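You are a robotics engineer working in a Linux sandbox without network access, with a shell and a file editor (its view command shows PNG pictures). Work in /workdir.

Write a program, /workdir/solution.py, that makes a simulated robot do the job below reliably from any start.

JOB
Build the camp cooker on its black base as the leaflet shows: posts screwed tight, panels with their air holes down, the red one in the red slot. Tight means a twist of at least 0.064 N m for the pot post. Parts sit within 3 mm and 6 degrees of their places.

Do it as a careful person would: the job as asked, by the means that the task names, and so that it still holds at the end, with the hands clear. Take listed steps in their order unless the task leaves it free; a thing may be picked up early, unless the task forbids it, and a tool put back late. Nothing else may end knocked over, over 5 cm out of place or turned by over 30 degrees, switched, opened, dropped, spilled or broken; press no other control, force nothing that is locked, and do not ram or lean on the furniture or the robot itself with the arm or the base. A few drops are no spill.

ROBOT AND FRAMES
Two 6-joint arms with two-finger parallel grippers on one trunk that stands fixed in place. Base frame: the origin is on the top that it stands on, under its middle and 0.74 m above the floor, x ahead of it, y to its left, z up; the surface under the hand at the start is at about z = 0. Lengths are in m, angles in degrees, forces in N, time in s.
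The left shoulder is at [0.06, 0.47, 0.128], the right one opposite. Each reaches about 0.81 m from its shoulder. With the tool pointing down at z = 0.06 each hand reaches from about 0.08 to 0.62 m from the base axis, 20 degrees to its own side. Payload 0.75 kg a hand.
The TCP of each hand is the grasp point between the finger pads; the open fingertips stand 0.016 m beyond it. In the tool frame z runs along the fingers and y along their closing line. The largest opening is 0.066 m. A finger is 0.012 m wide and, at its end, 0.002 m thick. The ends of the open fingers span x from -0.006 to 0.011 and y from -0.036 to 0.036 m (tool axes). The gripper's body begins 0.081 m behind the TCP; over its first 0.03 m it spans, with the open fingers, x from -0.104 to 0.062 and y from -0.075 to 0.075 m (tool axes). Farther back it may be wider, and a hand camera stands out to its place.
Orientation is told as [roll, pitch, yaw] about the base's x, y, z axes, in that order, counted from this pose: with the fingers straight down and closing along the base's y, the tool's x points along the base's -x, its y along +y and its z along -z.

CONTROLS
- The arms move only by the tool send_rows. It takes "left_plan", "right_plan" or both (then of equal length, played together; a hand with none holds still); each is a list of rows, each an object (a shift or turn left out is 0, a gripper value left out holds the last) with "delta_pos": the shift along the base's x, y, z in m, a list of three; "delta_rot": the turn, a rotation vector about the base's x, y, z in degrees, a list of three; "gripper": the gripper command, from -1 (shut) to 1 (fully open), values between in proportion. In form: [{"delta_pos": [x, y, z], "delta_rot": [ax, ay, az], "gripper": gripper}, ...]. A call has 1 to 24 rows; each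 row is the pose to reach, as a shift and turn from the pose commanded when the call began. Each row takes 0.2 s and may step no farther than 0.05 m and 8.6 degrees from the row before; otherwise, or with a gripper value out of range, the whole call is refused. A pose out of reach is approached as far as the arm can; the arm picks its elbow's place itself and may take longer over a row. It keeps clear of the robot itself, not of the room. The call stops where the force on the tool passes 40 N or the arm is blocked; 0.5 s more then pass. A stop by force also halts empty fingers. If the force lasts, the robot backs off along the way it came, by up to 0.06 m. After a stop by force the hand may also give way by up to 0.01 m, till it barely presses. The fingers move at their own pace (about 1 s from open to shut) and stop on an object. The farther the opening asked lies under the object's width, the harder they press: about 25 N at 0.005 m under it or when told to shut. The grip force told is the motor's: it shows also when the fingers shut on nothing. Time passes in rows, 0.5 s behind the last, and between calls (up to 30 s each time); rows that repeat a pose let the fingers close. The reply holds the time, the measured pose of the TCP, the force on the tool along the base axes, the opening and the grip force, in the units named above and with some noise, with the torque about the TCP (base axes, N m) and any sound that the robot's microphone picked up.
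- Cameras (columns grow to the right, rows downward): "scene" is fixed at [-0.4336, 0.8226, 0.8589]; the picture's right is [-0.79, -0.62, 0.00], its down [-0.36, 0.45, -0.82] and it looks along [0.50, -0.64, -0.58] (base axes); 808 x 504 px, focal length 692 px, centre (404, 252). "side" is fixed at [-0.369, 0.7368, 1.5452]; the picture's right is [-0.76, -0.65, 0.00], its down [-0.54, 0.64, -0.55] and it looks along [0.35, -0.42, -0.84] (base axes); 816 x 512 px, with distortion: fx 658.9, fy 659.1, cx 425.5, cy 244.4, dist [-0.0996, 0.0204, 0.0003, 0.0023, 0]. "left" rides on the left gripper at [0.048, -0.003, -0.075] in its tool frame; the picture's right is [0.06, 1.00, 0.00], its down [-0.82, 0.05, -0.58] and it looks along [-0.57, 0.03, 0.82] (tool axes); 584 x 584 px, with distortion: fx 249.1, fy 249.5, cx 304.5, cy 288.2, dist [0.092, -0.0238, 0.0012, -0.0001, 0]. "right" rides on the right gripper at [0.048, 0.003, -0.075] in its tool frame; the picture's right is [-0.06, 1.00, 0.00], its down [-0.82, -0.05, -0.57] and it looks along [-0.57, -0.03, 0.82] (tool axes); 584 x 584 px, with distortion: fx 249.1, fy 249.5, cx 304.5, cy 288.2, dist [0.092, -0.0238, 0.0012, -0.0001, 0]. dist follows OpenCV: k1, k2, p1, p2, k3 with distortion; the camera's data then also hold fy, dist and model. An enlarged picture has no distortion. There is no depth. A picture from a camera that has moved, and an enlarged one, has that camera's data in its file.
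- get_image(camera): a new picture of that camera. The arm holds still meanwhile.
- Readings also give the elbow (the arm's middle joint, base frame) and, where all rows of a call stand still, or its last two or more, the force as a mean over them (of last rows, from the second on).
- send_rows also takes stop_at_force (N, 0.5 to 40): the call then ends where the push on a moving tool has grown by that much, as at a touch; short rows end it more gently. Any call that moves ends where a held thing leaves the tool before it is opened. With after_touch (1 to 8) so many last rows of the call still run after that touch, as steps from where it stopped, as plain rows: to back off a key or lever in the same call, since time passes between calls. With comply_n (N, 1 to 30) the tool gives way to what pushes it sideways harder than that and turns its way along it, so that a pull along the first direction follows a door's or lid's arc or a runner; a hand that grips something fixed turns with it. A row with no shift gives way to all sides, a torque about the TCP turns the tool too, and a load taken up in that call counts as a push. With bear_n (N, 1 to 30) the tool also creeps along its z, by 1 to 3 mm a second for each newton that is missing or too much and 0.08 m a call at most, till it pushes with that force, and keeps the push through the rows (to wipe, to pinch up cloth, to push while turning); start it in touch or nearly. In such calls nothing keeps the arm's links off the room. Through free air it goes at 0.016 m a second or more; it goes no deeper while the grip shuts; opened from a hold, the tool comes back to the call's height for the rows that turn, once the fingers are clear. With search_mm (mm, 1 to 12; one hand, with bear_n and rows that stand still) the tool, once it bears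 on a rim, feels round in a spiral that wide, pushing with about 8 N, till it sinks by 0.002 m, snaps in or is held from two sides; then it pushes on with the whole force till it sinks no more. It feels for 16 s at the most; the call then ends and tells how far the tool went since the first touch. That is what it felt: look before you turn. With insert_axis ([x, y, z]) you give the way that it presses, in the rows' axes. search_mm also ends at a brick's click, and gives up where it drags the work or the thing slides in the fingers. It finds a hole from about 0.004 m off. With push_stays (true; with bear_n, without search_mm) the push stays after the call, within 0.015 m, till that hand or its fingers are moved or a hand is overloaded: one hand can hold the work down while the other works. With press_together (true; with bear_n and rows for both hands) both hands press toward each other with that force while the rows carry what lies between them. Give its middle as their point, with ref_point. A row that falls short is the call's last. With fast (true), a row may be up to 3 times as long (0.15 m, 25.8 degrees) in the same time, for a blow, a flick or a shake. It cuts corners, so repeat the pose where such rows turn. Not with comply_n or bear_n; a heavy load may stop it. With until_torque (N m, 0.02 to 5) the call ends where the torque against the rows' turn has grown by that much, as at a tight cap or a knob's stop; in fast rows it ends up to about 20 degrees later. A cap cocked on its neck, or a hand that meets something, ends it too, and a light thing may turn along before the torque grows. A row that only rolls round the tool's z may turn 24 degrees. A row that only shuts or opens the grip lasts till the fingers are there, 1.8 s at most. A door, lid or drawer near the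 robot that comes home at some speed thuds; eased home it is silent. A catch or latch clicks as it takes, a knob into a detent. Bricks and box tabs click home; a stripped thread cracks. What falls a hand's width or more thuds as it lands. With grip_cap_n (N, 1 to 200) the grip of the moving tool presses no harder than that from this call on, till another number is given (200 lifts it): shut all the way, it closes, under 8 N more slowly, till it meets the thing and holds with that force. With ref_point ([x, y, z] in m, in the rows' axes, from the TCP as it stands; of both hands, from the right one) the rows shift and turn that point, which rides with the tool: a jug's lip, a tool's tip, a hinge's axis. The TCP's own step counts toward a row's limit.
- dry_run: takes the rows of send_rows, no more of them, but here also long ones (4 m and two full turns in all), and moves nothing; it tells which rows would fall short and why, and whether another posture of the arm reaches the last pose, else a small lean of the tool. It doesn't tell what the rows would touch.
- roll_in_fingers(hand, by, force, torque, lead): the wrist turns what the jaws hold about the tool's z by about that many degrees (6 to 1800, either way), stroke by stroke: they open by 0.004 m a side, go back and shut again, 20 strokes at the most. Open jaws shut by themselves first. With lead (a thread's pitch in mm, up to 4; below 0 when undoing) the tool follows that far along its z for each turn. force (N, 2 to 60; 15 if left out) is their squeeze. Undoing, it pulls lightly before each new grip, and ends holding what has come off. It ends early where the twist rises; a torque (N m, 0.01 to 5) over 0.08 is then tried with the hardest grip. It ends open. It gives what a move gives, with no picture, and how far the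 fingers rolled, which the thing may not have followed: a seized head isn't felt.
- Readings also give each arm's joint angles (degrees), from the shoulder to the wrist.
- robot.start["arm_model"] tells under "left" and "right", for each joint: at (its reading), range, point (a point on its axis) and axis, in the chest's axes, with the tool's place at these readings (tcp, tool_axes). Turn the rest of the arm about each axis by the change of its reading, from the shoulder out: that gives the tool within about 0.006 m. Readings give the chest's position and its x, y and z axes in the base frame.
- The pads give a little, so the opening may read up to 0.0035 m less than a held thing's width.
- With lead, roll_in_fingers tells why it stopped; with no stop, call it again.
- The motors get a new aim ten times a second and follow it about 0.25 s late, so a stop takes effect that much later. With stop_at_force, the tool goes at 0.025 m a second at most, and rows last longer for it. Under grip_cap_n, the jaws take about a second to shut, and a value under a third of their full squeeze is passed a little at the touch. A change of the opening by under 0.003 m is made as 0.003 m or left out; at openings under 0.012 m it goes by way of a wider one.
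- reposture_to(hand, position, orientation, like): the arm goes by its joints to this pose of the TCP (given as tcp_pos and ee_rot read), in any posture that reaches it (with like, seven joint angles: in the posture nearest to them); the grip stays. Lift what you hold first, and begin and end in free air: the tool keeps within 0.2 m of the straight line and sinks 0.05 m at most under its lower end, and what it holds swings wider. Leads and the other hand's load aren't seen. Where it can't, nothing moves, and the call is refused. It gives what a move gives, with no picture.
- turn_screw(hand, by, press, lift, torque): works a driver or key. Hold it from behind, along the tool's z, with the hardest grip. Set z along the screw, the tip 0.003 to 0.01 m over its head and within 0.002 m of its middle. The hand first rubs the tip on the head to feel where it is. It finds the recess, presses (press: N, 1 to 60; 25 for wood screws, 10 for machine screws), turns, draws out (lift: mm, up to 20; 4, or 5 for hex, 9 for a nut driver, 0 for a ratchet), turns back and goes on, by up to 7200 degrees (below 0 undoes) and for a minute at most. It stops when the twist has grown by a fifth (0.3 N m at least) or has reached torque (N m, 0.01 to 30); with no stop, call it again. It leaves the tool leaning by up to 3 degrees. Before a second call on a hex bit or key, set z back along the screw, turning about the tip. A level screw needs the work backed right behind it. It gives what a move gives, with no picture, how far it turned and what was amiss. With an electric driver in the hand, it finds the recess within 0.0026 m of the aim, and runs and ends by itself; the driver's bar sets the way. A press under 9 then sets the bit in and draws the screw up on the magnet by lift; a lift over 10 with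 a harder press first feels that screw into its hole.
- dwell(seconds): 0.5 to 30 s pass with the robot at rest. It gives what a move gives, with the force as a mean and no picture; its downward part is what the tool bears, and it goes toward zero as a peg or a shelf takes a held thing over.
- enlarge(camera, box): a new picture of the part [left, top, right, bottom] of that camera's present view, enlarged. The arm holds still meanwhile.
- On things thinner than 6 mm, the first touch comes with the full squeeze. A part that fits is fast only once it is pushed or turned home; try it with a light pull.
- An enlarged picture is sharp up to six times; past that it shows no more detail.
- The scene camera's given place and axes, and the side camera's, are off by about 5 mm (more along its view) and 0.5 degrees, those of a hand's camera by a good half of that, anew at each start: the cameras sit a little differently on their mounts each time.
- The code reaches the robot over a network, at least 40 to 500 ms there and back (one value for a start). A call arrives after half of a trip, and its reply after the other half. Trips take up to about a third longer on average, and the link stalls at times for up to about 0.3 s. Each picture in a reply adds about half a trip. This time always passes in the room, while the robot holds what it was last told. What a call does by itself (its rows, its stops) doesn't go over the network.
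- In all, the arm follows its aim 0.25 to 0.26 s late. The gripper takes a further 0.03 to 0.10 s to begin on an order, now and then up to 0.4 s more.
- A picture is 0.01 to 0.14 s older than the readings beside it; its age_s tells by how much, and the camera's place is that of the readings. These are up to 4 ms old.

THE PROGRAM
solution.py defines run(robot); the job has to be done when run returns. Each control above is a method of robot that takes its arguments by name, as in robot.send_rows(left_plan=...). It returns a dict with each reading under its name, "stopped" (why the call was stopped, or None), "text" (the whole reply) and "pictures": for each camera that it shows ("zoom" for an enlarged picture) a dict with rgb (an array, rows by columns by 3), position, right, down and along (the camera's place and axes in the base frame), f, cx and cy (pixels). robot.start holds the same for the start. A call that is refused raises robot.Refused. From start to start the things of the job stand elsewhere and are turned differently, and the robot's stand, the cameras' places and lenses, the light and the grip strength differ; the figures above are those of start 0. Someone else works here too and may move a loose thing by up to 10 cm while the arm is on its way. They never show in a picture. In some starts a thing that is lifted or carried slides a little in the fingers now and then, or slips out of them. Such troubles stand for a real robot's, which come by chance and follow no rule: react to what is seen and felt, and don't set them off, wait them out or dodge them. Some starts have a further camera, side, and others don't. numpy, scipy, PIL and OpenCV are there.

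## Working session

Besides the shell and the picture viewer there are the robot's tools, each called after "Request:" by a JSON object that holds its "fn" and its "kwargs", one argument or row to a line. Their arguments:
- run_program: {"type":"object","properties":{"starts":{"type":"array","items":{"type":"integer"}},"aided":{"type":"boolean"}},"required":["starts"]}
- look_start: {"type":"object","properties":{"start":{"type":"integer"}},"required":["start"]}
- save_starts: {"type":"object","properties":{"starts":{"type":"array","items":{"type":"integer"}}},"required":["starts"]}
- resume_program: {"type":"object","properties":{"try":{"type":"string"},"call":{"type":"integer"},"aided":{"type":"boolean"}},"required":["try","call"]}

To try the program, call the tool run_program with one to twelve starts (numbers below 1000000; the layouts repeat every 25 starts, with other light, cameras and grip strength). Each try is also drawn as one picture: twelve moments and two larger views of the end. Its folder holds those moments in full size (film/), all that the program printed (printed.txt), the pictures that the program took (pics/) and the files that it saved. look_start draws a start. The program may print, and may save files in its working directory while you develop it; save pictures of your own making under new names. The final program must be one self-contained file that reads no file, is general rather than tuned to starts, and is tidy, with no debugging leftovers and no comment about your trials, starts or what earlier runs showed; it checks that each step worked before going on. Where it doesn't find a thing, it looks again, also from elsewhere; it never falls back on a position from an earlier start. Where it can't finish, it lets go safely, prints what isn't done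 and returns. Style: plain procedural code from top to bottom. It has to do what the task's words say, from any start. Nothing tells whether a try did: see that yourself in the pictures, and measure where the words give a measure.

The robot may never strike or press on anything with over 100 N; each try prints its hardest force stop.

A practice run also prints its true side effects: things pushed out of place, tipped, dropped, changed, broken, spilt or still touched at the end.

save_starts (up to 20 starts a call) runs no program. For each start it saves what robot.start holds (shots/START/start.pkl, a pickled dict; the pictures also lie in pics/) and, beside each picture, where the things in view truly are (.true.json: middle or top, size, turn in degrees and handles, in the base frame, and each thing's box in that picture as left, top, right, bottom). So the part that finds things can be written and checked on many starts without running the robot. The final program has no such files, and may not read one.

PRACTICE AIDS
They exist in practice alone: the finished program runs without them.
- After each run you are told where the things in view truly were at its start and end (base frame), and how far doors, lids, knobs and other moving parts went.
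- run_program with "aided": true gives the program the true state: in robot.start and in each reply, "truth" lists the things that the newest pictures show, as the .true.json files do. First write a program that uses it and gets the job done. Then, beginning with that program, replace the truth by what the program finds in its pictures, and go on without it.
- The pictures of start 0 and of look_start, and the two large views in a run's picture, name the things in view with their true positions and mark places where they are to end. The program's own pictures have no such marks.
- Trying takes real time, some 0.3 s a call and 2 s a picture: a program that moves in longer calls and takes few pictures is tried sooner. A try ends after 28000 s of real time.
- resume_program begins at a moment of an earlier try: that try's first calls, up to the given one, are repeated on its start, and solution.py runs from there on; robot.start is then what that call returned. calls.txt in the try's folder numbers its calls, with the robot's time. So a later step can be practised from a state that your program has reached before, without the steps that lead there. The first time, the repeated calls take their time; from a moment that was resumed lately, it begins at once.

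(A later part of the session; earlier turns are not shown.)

View /workdir/tmp/m.png

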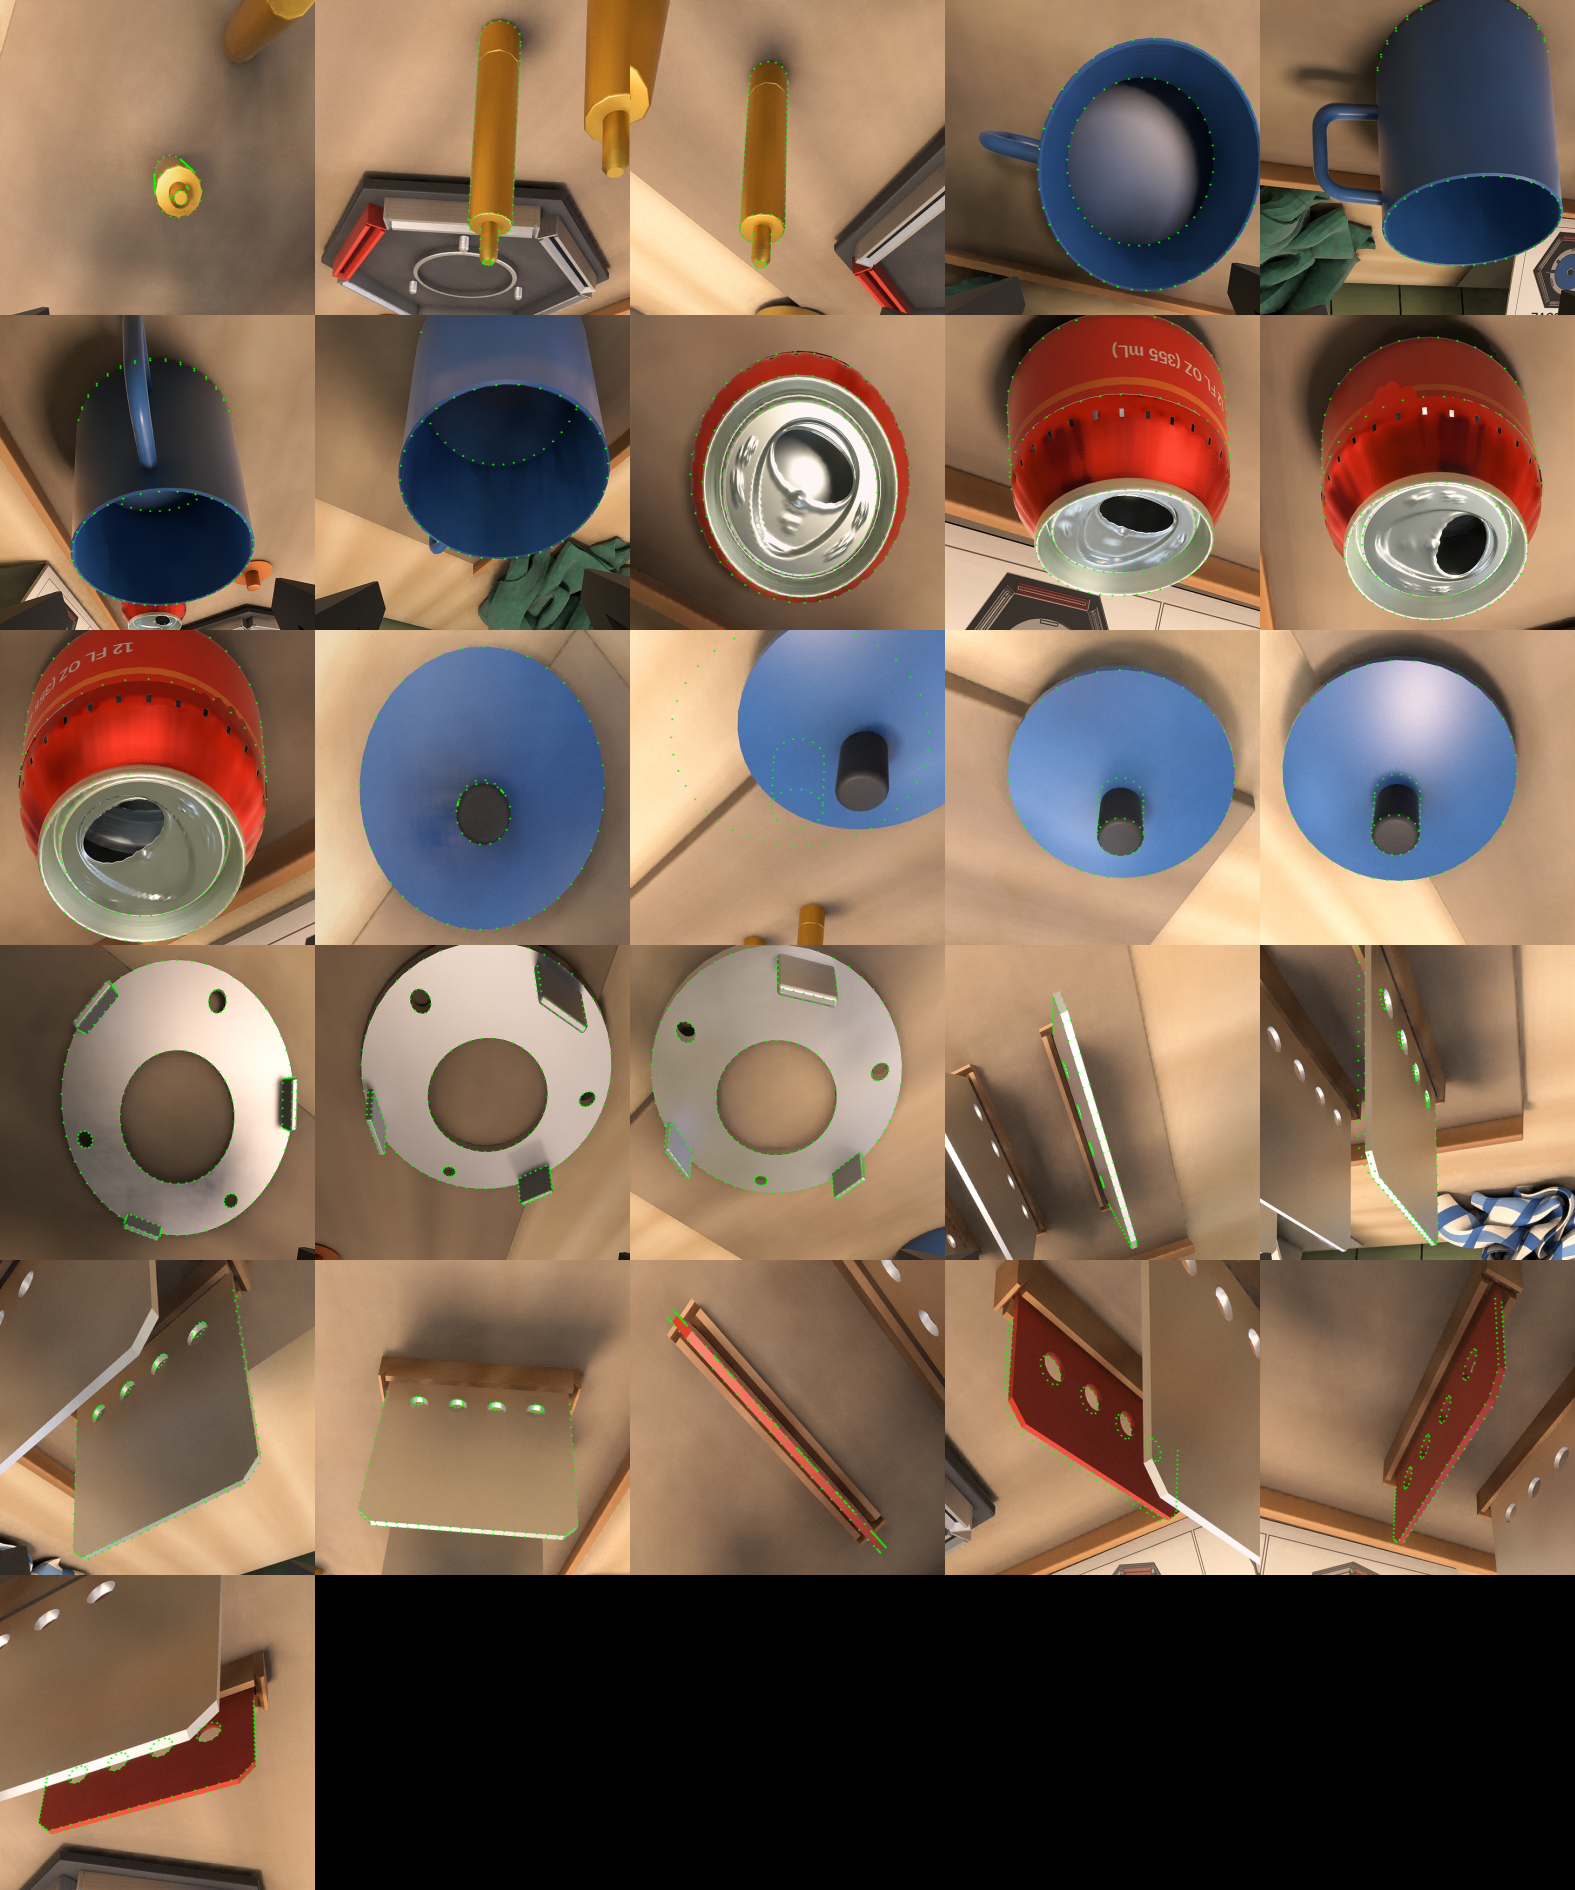

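```bash
cd /workdir && ls && wc -l src/* dev/*.py && cat src/00_head.py src/10_geom.py
```

```text
dev
pics
runs
shots
solution.py
src
start0
tmp
    24 src/00_head.py
    81 src/10_geom.py
   200 src/20_arm.py
   286 src/30_see.py
   168 src/40_cal.py
   758 dev/core.py
    20 dev/e1.py
    36 dev/e2.py
    19 dev/e3.py
    35 dev/e4.py
    24 dev/e5.py
    29 dev/e6.py
    41 dev/fitarm.py
    42 dev/fitbase.py
    26 dev/fitbase2.py
    14 dev/fitbase3.py
    62 dev/fitfing.py
    62 dev/geo.py
    38 dev/kin.py
    27 dev/off.py
    18 dev/replay.py
   124 dev/vis0.py
    52 dev/wrap.py
    44 dev/xlib.py
  2230 total
"""Builds the camp cooker with two soft arms, guided by the hand cameras."""
from types import SimpleNamespace

import cv2
import numpy as np
from numpy.linalg import inv, norm
from scipy.spatial import ConvexHull
from scipy.spatial.transform import Rotation

MM = 0.001
DEG = np.pi / 180
FINGERS_DOWN = np.diag([-1.0, 1.0, -1.0])
JOINTS = [0, 1, 3, 4, 5, 6]
WIDEST = 0.066
TIP = 0.0166
MAT = 0.009

cell = SimpleNamespace()


class Trouble(Exception):
    """A step did not work."""


# ---------------------------------------------------------------- geometry


def turn(vector):
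    """Rotation matrix of a rotation vector."""
    return cv2.Rodrigues(np.array(vector, float))[0]


def frame(rotation=None, origin=(0, 0, 0)):
    pose = np.eye(4)
    pose[:3, 3] = origin
    if rotation is not None:
        pose[:3, :3] = rotation
    return pose


def shift(x=0.0, y=0.0, z=0.0):
    return frame(origin=(x, y, z))


def spin(angle):
    """A turn about z."""
    return frame(turn([0, 0, angle]))


def twist(six):
    return frame(turn(six[3:]), six[:3])


def untwist(pose):
    return np.r_[pose[:3, 3], Rotation.from_matrix(pose[:3, :3]).as_rotvec()]


def gap(pose, goal):
    """Shift and turn, about the world's axes, that lead from pose to goal."""
    return np.r_[goal[:3, 3] - pose[:3, 3], Rotation.from_matrix(goal[:3, :3] @ pose[:3, :3].T).as_rotvec()]


def apply(pose, points):
    return np.asarray(points) @ pose[:3, :3].T + pose[:3, 3]


def unit(vector):
    return vector / (norm(vector, axis=-1, keepdims=True) + 1e-12)


def wrap(angle, period=2 * np.pi):
    return (angle + period / 2) % period - period / 2


def bearing(vector):
    return np.arctan2(vector[1], vector[0])


def tilt_of(pose):
    return np.arccos(np.clip(pose[2, 2], -1, 1))


def spread(*values):
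    """Six standard deviations from millimetres and degrees, given as (shift, turn) or all six."""
    values = np.repeat(values, 6 // len(values))
    return values * [MM, MM, MM, DEG, DEG, DEG]


def righted(pose, axis=(0, 0, 1)):
    """The pose turned the shortest way, about its origin, so that its z lies along the axis."""
    cross = np.cross(pose[:3, 2], axis)
    angle = np.arctan2(norm(cross), pose[:3, 2] @ axis)
    return frame(turn(unit(cross) * angle) @ pose[:3, :3], pose[:3, 3])


def hand_pose(point, heading, lean=0.0, bank=0.0):
    """Fingers down, the camera looking toward the heading; lean swings the fingertips that way."""
    return frame(turn([0, 0, heading]) @ turn([0, -lean, 0]) @ turn([bank, 0, 0]) @ FINGERS_DOWN, point)


def jacobian(function, x):
    value = function(x)
    return value, np.array([(function(x + 1e-5 * e) - value) / 1e-5 for e in np.eye(len(x))]).T
```

```bash
cd /workdir && cat src/20_arm.py
```

```text
# ---------------------------------------------------------------- the arms

# Unknowns of an arm: its stand (6), joint zeros (6), sag under weight (6), camera mount (6).
UNKNOWN_SPREAD = np.r_[spread(4, 4, 4, 0.8, 0.8, 1.0), np.array([1.5, 1, 1, 3, 3, 4]) * DEG,
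                       np.array([0.001, 0.15, 0.25, 0.8, 0.8, 0.001]) * DEG, spread(3, 0.25)]
# How far a motor's aim has to lead its joint before the joint moves.
STICTION = np.array([0.21, 0.6, 0.25, 0.03, 0.0, 0.08]) * DEG


def reported_tool(reading, hand):
    rotation = Rotation.from_euler("xyz", reading[hand + "_ee_rot"], degrees=True).as_matrix()
    return frame(rotation @ FINGERS_DOWN, reading[hand + "_tcp_pos"])


def reported_camera(picture):
    axes = Rotation.from_matrix(np.c_[picture["right"], picture["down"], picture["along"]])
    return frame(axes.as_matrix(), picture["position"])


def new_arm(start, hand):
    model = start["arm_model"][hand]
    chest = np.array(start["chest position"])
    tool_axes = Rotation.from_matrix(np.array(model["tool_axes"]).T).as_matrix()
    arm = SimpleNamespace(
        hand=hand, zero=np.radians(model["at"])[JOINTS], limits=np.radians(model["range"])[JOINTS],
        points=np.array(model["point"])[JOINTS] + chest, axes=unit(np.array(model["axis"])[JOINTS]),
        tool_at_zero=frame(tool_axes, model["tcp"] + chest), unknowns=np.zeros(24), sightings=[],
        doubt=UNKNOWN_SPREAD.copy(), mount_seen=None, held=None, mount=inv(reported_tool(start, hand)) @ reported_camera(start["pictures"][hand]))
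    arm.shoulder = arm.points[1]
    arm.joints = arm.zero.copy()
    arm.aim = arm.zero.copy()
    arm.lead = np.zeros(6)
    return arm


def chain(arm, joints):
    """Nominal tool pose, with every joint's axis and a point on it."""
    pose, axes, points = np.eye(4), [], []
    for axis, point, angle in zip(arm.axes, arm.points, joints - arm.zero):
        axes.append(pose[:3, :3] @ axis)
        points.append(apply(pose, point))
        rotation = turn(axis * angle)
        pose = pose @ frame(rotation, point - rotation @ point)
    return pose @ arm.tool_at_zero, np.array(axes), np.array(points)


def motion_matrix(arm, joints, point=None):
    """Shift of a point riding on the tool, and the tool's turn, per turn of each joint."""
    pose, axes, points = chain(arm, joints)
    return np.r_[np.cross(axes, (pose[:3, 3] if point is None else point) - points).T, axes.T]


def weight_torques(arm, joints):
    pose, axes, points = chain(arm, joints)
    links = [(1, 8.0, (points[1] + points[2]) / 2), (2, 7.0, (points[2] + points[4]) / 2),
             (5, 9.0, apply(pose, [0, 0, -0.12]))]
    torques = np.zeros(6)
    for last, weight, centre in links:
        lever = centre - points
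        torques[:last + 1] += (weight * (axes[:, 1] * lever[:, 0] - axes[:, 0] * lever[:, 1]))[:last + 1]
    return torques


def true_tool(arm, joints=None, unknowns=None, torques=None):
    """Where the tool really is at these motor angles."""
    joints = arm.joints if joints is None else joints
    unknowns = arm.unknowns if unknowns is None else unknowns
    torques = weight_torques(arm, joints) if torques is None else torques
    stand = shift(*arm.shoulder) @ twist(unknowns[:6]) @ shift(*-arm.shoulder)
    return stand @ chain(arm, joints + unknowns[6:12] + unknowns[12:18] * torques)[0]


def true_mount(arm, unknowns=None):
    return twist((arm.unknowns if unknowns is None else unknowns)[18:]) @ arm.mount


def solve_joints(arm, goal, joints, nominal=False):
    """Motor angles that bring the tool to the goal, or None."""
    joints = np.array(joints, float)
    for _ in range(30):
        error = gap(chain(arm, joints)[0] if nominal else true_tool(arm, joints), goal)
        if np.abs(error).max() < 1e-5:
            return joints
        step = np.linalg.solve(motion_matrix(arm, joints), error)
        joints += step * min(1.0, 0.4 / np.abs(step).max())
    return None


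def has_room(arm, joints, elbow):
    """Whether every joint is clear of its stops, and the elbow bent by so many degrees and not swung far out."""
    low, high = arm.limits.T + np.array([[5, 45, elbow - 2, 5, 4, 6], [-5, -4, -10, -5, -4, -6]]) * DEG
    if joints is None or np.any(joints < low) or np.any(joints > high):
        return False
    return abs(chain(arm, joints)[2][2, 1]) < abs(arm.shoulder[1]) + 0.115


def posture(arm, goal, elbow=19):
    """Motor angles for the goal, or None."""
    outward = bearing(goal[:3, 3] - goal[:3, 2] * 0.2 - arm.shoulder)
    guess = np.array([0, 20, 65, 0, 95, 0]) * DEG
    guess[0] = arm.zero[0] + arm.axes[0, 2] * wrap(outward - bearing(arm.points[4] - arm.shoulder))
    pose, axes, _ = chain(arm, guess)
    guess[5] = wrap(gap(pose, righted(goal, pose[:3, 2]))[3:] @ axes[5])
    joints = solve_joints(arm, goal, guess)
    if joints is not None:
        joints[5] = wrap(joints[5])
    return joints if has_room(arm, joints, elbow) else None


def take_reading(reading):
    """Notes a reply; the joints are taken from their own readings and the tool's pose together."""
    cell.reading = reading
    for arm in cell.arms:
        rough = np.radians(reading[arm.hand + "_joint angles"])[JOINTS]
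        weights = 1 / spread(0.07, 0.04)
        error = gap(chain(arm, rough)[0], reported_tool(reading, arm.hand))
        slopes = np.r_[weights[:, None] * motion_matrix(arm, rough), np.eye(6) / (0.06 * DEG)]
        arm.joints = rough + np.linalg.lstsq(slopes, np.r_[weights * error, np.zeros(6)], rcond=None)[0]
        arm.opening = reading[arm.hand + "_gripper_width"]
        arm.force = np.array(reading[arm.hand + "_contact_force"])


def send_path(arm, path, learn=1.0, **options):
    """Takes the joints along the path, leading each motor by its friction. Tells whether all rows ran."""
    aims, previous = [], arm.joints
    for joints in path:
        arm.lead = np.clip(arm.lead + STICTION * (joints - previous) / (0.04 * DEG), -STICTION, STICTION)
        aims.append(joints + arm.lead)
        previous = joints
    for first in range(0, len(aims), 24):
        origin, batch = chain(arm, arm.aim)[0], aims[first:first + 24]
        steps = [gap(origin, chain(arm, aim)[0]) for aim in batch]
        rows = [{"delta_pos": s[:3].tolist(), "delta_rot": np.degrees(s[3:]).tolist()} for s in steps]
        reading = cell.robot.send_rows(**{arm.hand + "_plan": rows}, **options)
        take_reading(reading)
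        arm.aim = batch[-1]
        if reading["stopped"]:
            forget_aim(arm)
            return False
    arm.aim = arm.aim + learn * (arm.joints - path[-1])
    return True


def forget_aim(arm):
    """After a call that ends at a place of its own, the aim is taken to lie where the arm is."""
    arm.aim, arm.lead = arm.joints.copy(), np.zeros(6)


def straight_path(arm, start, goal, pace):
    """Motor angles along as straight a line of the tool as the arm allows, eased at both ends."""
    poses = [chain(arm, start + (goal - start) * t)[0] for t in np.linspace(0, 1, 5)]
    length, swing = sum(norm(gap(a, b).reshape(2, 3), axis=1) for a, b in zip(poses, poses[1:]))
    count = int(1.6 * max(length / pace, swing / (7 * DEG))) + 2
    shares = 0.5 - 0.5 * np.cos(np.pi * np.arange(1, count + 1) / count)
    curved = start + (goal - start) * shares[:, None]
    for straightness in (1, 0.6, 0.3):
        path = []
        for t, joints in zip(shares, curved):
            pose = chain(arm, joints)[0]
            pose[:3, 3] += straightness * (poses[0][:3, 3] * (1 - t) + poses[-1][:3, 3] * t - pose[:3, 3])
            path.append(solve_joints(arm, pose, joints, nominal=True))
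        if all(has_room(arm, joints, 16) for joints in path):
            return path
    return list(curved)


def travel(arm, *goals, pace=0.04):
    """Moves through the poses in free air, to within some millimetres."""
    path = [arm.joints]
    for goal in goals:
        joints = posture(arm, goal)
        if joints is None:
            raise Trouble("the %s hand cannot reach %s" % (arm.hand, goal[:3, 3].round(3)))
        path += straight_path(arm, path[-1], joints, pace)
    if not send_path(arm, path[1:]):
        raise Trouble("the %s hand was stopped on its way" % arm.hand)


def settle(arm, goal, point=(0, 0, 0), within=0.6 * MM, tries=6):
    """Nudges the tool onto the goal in free air; a point riding on it counts most. The wrist does the finest part."""
    weights = np.array([1, 1, 0.5, 0.06, 0.06, 0.04])
    for _ in range(tries):
        error = gap(true_tool(arm) @ shift(*point), goal @ shift(*point))
        if norm(weights * error) < within:
            return True
        motion = motion_matrix(arm, arm.joints, apply(chain(arm, arm.joints)[0], point))
        step = np.linalg.solve(motion, error)
        free = np.abs(step) > np.array([0.08, 0.12, 0.12, 0, 0, 0]) * DEG
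        step[~free] = 0
        step[free] = np.linalg.lstsq(weights[:, None] * motion[:, free], weights * error, rcond=None)[0]
        send_path(arm, [arm.joints + step * share for share in (0.6, 1)], np.array([1, 1, 1, 0.6, 0.5, 0.8]) * free)
    return False


def set_opening(arm, width, **options):
    """Opens or shuts the fingers and waits for them."""
    row = {"gripper": float(np.clip(2 * width / WIDEST - 1, -1, 1))}
    take_reading(cell.robot.send_rows(**{arm.hand + "_plan": [row, row, row]}, **options))
```

```bash
cd /workdir && cat src/30_see.py
```

```text
# ---------------------------------------------------------------- shapes
# An edge sample is a row: point (3), direction (3), and which side is brighter (+1, -1, or 0 for either).


def line(start, end, count, bright=0):
    start, end = np.array(start, float), np.array(end, float)
    points = start + (end - start) * ((np.arange(count) + 0.5) / count)[:, None]
    return np.c_[points, np.tile(unit(end - start), (count, 1)), np.full(count, bright)]


def circle(radius, z, count, centre=(0, 0), bright=0):
    a = 2 * np.pi * (np.arange(count) + 0.5) / count
    return np.c_[centre[0] + radius * np.cos(a), centre[1] + radius * np.sin(a), np.full(count, z),
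                 -np.sin(a), np.cos(a), np.zeros(count), np.full(count, bright)]


def moved(pose, edges):
    return np.c_[apply(pose, edges[:, :3]), edges[:, 3:6] @ pose[:3, :3].T, edges[:, 6]]


def flanks(low, high, eye, count):
    """The two outline lines of a cone, given by (radius, z) at its ends, as seen from the eye."""
    radius_at_eye = low[0] + (high[0] - low[0]) * (eye[2] - low[1]) / (high[1] - low[1])
    cosine = radius_at_eye / (np.hypot(eye[0], eye[1]) + 1e-9)
    if abs(cosine) >= 0.97:
        return np.zeros((0, 7))
    angles = bearing(eye) + np.array([1, -1]) * np.arccos(cosine)
    return np.concatenate([line(*[(r * np.cos(a), r * np.sin(a), z) for r, z in (low, high)], count) for a in angles])


def behind_hull(planes, points, eye):
    """Which points a convex solid hides from the eye."""
    height, rate = points @ planes[:, :3].T + planes[:, 3], (eye - points) @ planes[:, :3].T
    crossing = -height / np.where(np.abs(rate) < 1e-12, 1e-12, rate)
    enters = np.where(rate < 0, crossing, 0).max(1)
    leaves = np.where(rate >= 0, crossing, 1).min(1)
    return np.maximum(enters, 0.004) < leaves


def behind_lathe(profile, points, eye):
    """Which points a surface of revolution, given as (radius, z) corners, hides from the eye."""
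    ray = eye - points
    hidden = np.zeros(len(points), bool)
    for (r0, z0), (r1, z1) in zip(profile[:-1], profile[1:]):
        if abs(z1 - z0) < 1e-9:
            t = (z0 - points[:, 2]) / (ray[:, 2] + 1e-12)
            radius = norm(points[:, :2] + t[:, None] * ray[:, :2], axis=1)
            hidden |= (t > 0.004) & (t < 1) & (radius > min(r0, r1)) & (radius < max(r0, r1))
            continue
        slope = (r1 - r0) / (z1 - z0)
        radius, growth = r0 + slope * (points[:, 2] - z0), slope * ray[:, 2]
        a = (ray[:, :2] ** 2).sum(1) - growth ** 2 + 1e-15
        b = (points[:, :2] * ray[:, :2]).sum(1) - radius * growth
        square = b * b - a * ((points[:, :2] ** 2).sum(1) - radius ** 2)
        for side in (1, -1):
            t = (-b + side * np.sqrt(np.abs(square))) / a
            z = points[:, 2] + t * ray[:, 2]
            hidden |= (square > 1e-13) & (t > 0.004) & (t < 1) & (z > min(z0, z1)) & (z < max(z0, z1))
    return hidden


def shape(name, edges, profile=(), cones=(), hulls=()):
    """A thing's marked edges, the cones whose outline shows, and the solids that hide what lies behind."""
    return SimpleNamespace(name=name, edges=np.concatenate(edges), profile=np.array(profile) * MM,
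                           cones=np.array(cones) * MM, hulls=[np.unique(ConvexHull(h).equations.round(7), axis=0) for h in hulls])


def hidden_by(thing, pose, points, eye):
    points, eye = apply(inv(pose), points), apply(inv(pose), eye)
    hidden = behind_lathe(thing.profile, points, eye)
    for planes in thing.hulls:
        hidden |= behind_hull(planes, points, eye)
    return hidden


def own_edges(thing, eye):
    """The edge samples of a thing that show from an eye given in the thing's frame."""
    outline = [flanks(low, high, eye, max(3, int((high[1] - low[1]) / 0.003))) for low, high in thing.cones]
    edges = np.concatenate([thing.edges] + outline)
    return edges[~hidden_by(thing, np.eye(4), edges[:, :3], eye)]


def finger_shape(side):
    """One finger, its pad at y = 0."""
    def at(*corners):
        return np.array(corners) * [MM, side * MM, MM]
    edges = [line(*at((7.5, 0.22, 16.63), (-1.0, 0.18, 16.59)), 10, -side),
             line(*at((8.29, 3.12, 16), (17.0, 21.3, -26.7)), 15, side),
             line(*at((-1.54, 0.18, 16.59), (-25.16, 6.82, -47.8)), 18, -side)]
    wedge = at((11.5, -1, 17.5), (-2.5, -1, 17.5), (11.5, 4, 17.5), (-2.5, 4, 17.5),
               (26, 2, -45), (-29, 2, -55), (22, 30, -42), (-29, 30, -55))
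    root = at((29, 2, -45), (29, 38, -45), (36, 2, -56), (36, 38, -56), (-29, 2, -50), (-29, 38, -50),
              (25, 2, -80), (25, 60, -80), (-29, 2, -80), (-29, 60, -80))
    return shape("finger", edges, hulls=[wedge, root])


def base_shape():
    """The base, its red slot toward -x: the bright tops of the slots, the pan's seat and the studs."""
    edges = [circle(0.03400, 0.0149, 48, bright=-1), circle(0.03685, 0.0149, 48, bright=1)]
    for k in range(6):
        slot = [line((x, -0.037, 0.022), (x, 0.037, 0.022), 14, bright)
                for x, bright in ((0.07234, -1), (0.07463, 1), (0.08139, -1), (0.08362, 1))]
        if k != 3:
            slot += [line((0.074, side * y, 0.022), (0.083, side * y, 0.022), 3, side * bright)
                     for y, bright in ((0.04057, 1), (0.04186, -1)) for side in (1, -1)]
        edges.append(moved(spin(k * 60 * DEG), np.concatenate(slot)))
    edges += [circle(0.002, 0.019, 8, spin(k * 120 * DEG)[:2, 0] * STUD_RADIUS, 1) for k in range(3)]
    return shape("base", edges)


STUD_RADIUS = 0.047
SLOT_RADIUS = 0.078
PLATE = 0.012
FINGERS = {side: finger_shape(side) for side in (1, -1)}
BASE = base_shape()

#PARTS

# ---------------------------------------------------------------- seeing


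def pixels(view, points):
    """Picture coordinates of points given in the camera's frame."""
    depth = np.maximum(points[..., 2], 1e-3)
    x, y = points[..., 0] / depth, points[..., 1] / depth
    if view.dist is not None:
        k1, k2, p1, p2, k3 = view.dist
        r = np.minimum(x * x + y * y, 3.0)
        grow = 1 + r * (k1 + r * (k2 + r * k3))
        x, y = x * grow + 2 * p1 * x * y + p2 * (r + 2 * x * x), y * grow + p1 * (r + 2 * y * y) + 2 * p2 * x * y
    return np.stack([view.fx * x + view.cx, view.fy * y + view.cy], -1)


def in_picture(view, spots, margin=4):
    return np.all((spots > margin) & (spots < np.array(view.image.shape[1::-1]) - 1 - margin), axis=-1)


def sample(image, spots, border=cv2.BORDER_CONSTANT):
    spots = np.clip(spots, -9999, 9999).astype(np.float32)
    return cv2.remap(image, spots[..., 0], spots[..., 1], cv2.INTER_LINEAR, borderMode=border)


def make_view(arm, picture):
    exact = solve_joints(arm, reported_camera(picture) @ inv(arm.mount), arm.joints, nominal=True)
    arm.joints = arm.joints if exact is None else exact
    view = SimpleNamespace(
        arm=arm, joints=arm.joints.copy(), opening=arm.opening, slopes={},
        image=cv2.GaussianBlur(picture["rgb"].astype(np.float32), (0, 0), 0.7), dist=picture.get("dist"),
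        fx=picture["f"], fy=picture.get("fy", picture["f"]), cx=picture["cx"] - 0.5, cy=picture["cy"] - 0.5)
    place_view(view)
    return view


def place_view(view):
    view.tool = true_tool(view.arm, view.joints)
    view.camera = view.tool @ true_mount(view.arm)


def look(arm, points=None, margin=12):
    """A picture from the hand's camera, enlarged round the points if they are given."""
    if points is not None:
        spots = pixels(arm.lens, apply(inv(true_tool(arm) @ true_mount(arm)), points))
        size = arm.lens.image.shape[0]
        low, high = np.clip(spots.min(0) - margin, 0, size), np.clip(spots.max(0) + margin, 0, size)
        half = max((high - low).max() / 2, size / 11)
        if half < 0.45 * size:
            centre = np.clip((low + high) / 2, half, size - half)
            box = np.r_[centre - half, centre + half].tolist()
            return make_view(arm, cell.robot.enlarge(camera=arm.hand, box=box)["pictures"]["zoom"])
    return make_view(arm, cell.robot.get_image(camera=arm.hand)["pictures"][arm.hand])


def in_the_way(view, points, but=None):
    """Which world points are hidden by the fingers, by what they hold or by what is built."""
    things = [(FINGERS[side], view.tool @ shift(y=side * view.opening / 2)) for side in (1, -1)] + cell.built
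    if view.arm.held is not None:
        things.append((view.arm.held.thing, view.tool @ view.arm.held.pose))
    hidden = np.zeros(len(points), bool)
    for thing, pose in things:
        if but is None or thing is not but[0] or norm(pose[:3, 3] - but[1][:3, 3]) > 0.03:
            hidden |= hidden_by(thing, pose, points, view.camera[:3, 3])
    return hidden


def showing(view, thing, pose):
    """The edge samples of a thing at this pose that the view should show."""
    edges = own_edges(thing, apply(inv(pose), view.camera[:3, 3]))
    points = apply(pose, edges[:, :3])
    seen = in_picture(view, pixels(view, apply(inv(view.camera), points)))
    if thing.name != "finger":
        seen &= ~in_the_way(view, points, (thing, pose))
    return edges[seen]


def edge_spots(view, poses, edges):
    """Places and normals in the picture of edge samples, for one pose or a stack of poses."""
    to_camera = inv(view.camera) @ poses
    axes = np.swapaxes(to_camera[..., :3, :3], -1, -2)
    points = edges[:, :3] @ axes + to_camera[..., None, :3, 3]
    spots = pixels(view, points)
    along = unit(pixels(view, points + 1e-4 * edges[:, 3:6] @ axes) - spots)
    return spots, np.stack([along[..., 1], -along[..., 0]], -1)


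def nearest_edges(view, spots, normals, bright, reach):
    """How far along each normal the picture has an edge; NaN where it has none."""
    steps = np.arange(-reach - 1, reach + 1.01, 0.5)
    across = spots[:, None] + steps[:, None] * normals[:, None]
    along = (normals[:, ::-1] * [-1.5, 1.5])[:, None]
    profile = sum(sample(view.image, across + k * along, cv2.BORDER_REPLICATE) for k in (-1, 0, 1)) / 3
    change, steps = profile[:, 2:] - profile[:, :-2], steps[1:-1]
    strength = np.sqrt((change ** 2).mean(2)) * (bright[:, None] * change.mean(2) >= 0)
    before, here, after = strength[:, :-2], strength[:, 1:-1], strength[:, 2:]
    merit = ((here >= after) & (here > before) & (here > 2.5)) * np.sqrt(here) * np.exp(-1.4 * (steps[1:-1] / reach) ** 2)
    best = np.arange(len(spots)), merit.argmax(1)
    refined = 0.25 * (before[best] - after[best]) / np.minimum(before[best] - 2 * here[best] + after[best], -1e-6)
    return np.where(merit[best] > 0, steps[1:-1][best[1]] + refined, np.nan)


def fit_pose(views, thing, pose, doubt, reaches=(8, 5, 3, 2), prior=None):
    """Draws a thing's edges onto those in the views. doubt is the spread round the prior, in the thing's axes."""
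    prior = pose if prior is None else prior
    x, information = untwist(inv(prior) @ pose), np.diag(doubt ** -2.0)
    misses, expected = np.zeros(0), 0
    for reach in reaches:
        pose, matches, expected = prior @ twist(x), [], 0
        for view in views:
            edges = showing(view, thing, pose)
            expected += len(edges)
            if len(edges):
                spots, normals = edge_spots(view, pose, edges)
                offsets = nearest_edges(view, spots, normals, edges[:, 6], reach)
                found = np.isfinite(offsets)
                matches.append((view, edges[found, :3], (spots + offsets[:, None] * normals)[found], normals[found]))
        if sum(len(match[1]) for match in matches) < 6:
            return SimpleNamespace(pose=pose, share=0.0, count=0, covariance=np.diag(doubt ** 2))

        def errors(y):
            return np.concatenate([((pixels(view, apply(inv(view.camera) @ prior @ twist(y), points)) - goals) * normals).sum(1)
                                   for view, points, goals, normals in matches])
        misses, slopes = jacobian(errors, x)
        step = np.zeros(6)
        for scale in np.geomspace(reach, max(0.5, reach / 6), 6):
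            weights = 1 / (1 + ((misses + slopes @ step) / scale) ** 2) ** 2
            information = slopes.T @ (slopes * weights[:, None]) + np.diag(doubt ** -2.0)
            step = -np.linalg.solve(information, slopes.T @ (weights * misses) + x / doubt ** 2)
        x, misses = x + step, misses + slopes @ step
    count = int((np.abs(misses) < 1.2).sum())
    return SimpleNamespace(pose=prior @ twist(x), share=count / expected, count=count, covariance=inv(information))


def slope_map(view, blur):
    """Per pixel, the colour slope of the channel that changes most, levelled off toward length one."""
    if blur not in view.slopes:
        image = cv2.GaussianBlur(view.image, (0, 0), blur)
        dx, dy = cv2.Sobel(image, cv2.CV_32F, 1, 0) * blur / 8, cv2.Sobel(image, cv2.CV_32F, 0, 1) * blur / 8
        channel = (dx * dx + dy * dy).argmax(2)[..., None]
        slope = np.dstack([np.take_along_axis(d, channel, 2) for d in (dx, dy)])
        view.slopes[blur] = slope / (norm(slope, axis=2, keepdims=True) + 5)
    return view.slopes[blur]


def agreement(view, poses, edges, blur):
    """For each of a stack of poses, how well the picture's slopes cross the edges (0 to 1)."""
    spots, normals = edge_spots(view, poses, edges)
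    slopes = sample(slope_map(view, blur), spots)
    crossing = (slopes * normals).sum(-1)
    either = np.abs(crossing) - np.abs((slopes * normals[..., ::-1] * [1, -1]).sum(-1))
    return np.where(edges[:, 6] == 0, either, crossing * edges[:, 6]).mean(-1)


def search_pose(views, thing, pose, span, blur=1.5, tries=2000):
    """The pose within the span, in the thing's axes, whose edges agree best with the views."""
    shown = [(view, showing(view, thing, pose)) for view in views]
    shown = [(view, edges[::len(edges) // 130 + 1]) for view, edges in shown if len(edges)]
    dice = np.random.default_rng(0)
    trials = np.r_[np.zeros((1, 6)), dice.uniform(-1, 1, (tries, 6)) * span]
    for scatter in (0.2, 0.12, 0.07, 0.04, 0.02, 0.0):
        poses = np.tile(np.eye(4), (len(trials), 1, 1))
        poses[:, :3, :3], poses[:, :3, 3] = Rotation.from_rotvec(trials[:, 3:]).as_matrix(), trials[:, :3]
        merit = sum((len(edges) * agreement(view, pose @ poses, edges, blur) for view, edges in shown), np.zeros(len(trials)))
        best = trials[np.argsort(-merit, kind="stable")[:15]]
        trials = np.r_[best, np.repeat(best, 30, 0) + dice.normal(size=(450, 6)) * span * scatter]
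    return pose @ twist(best[0])
```

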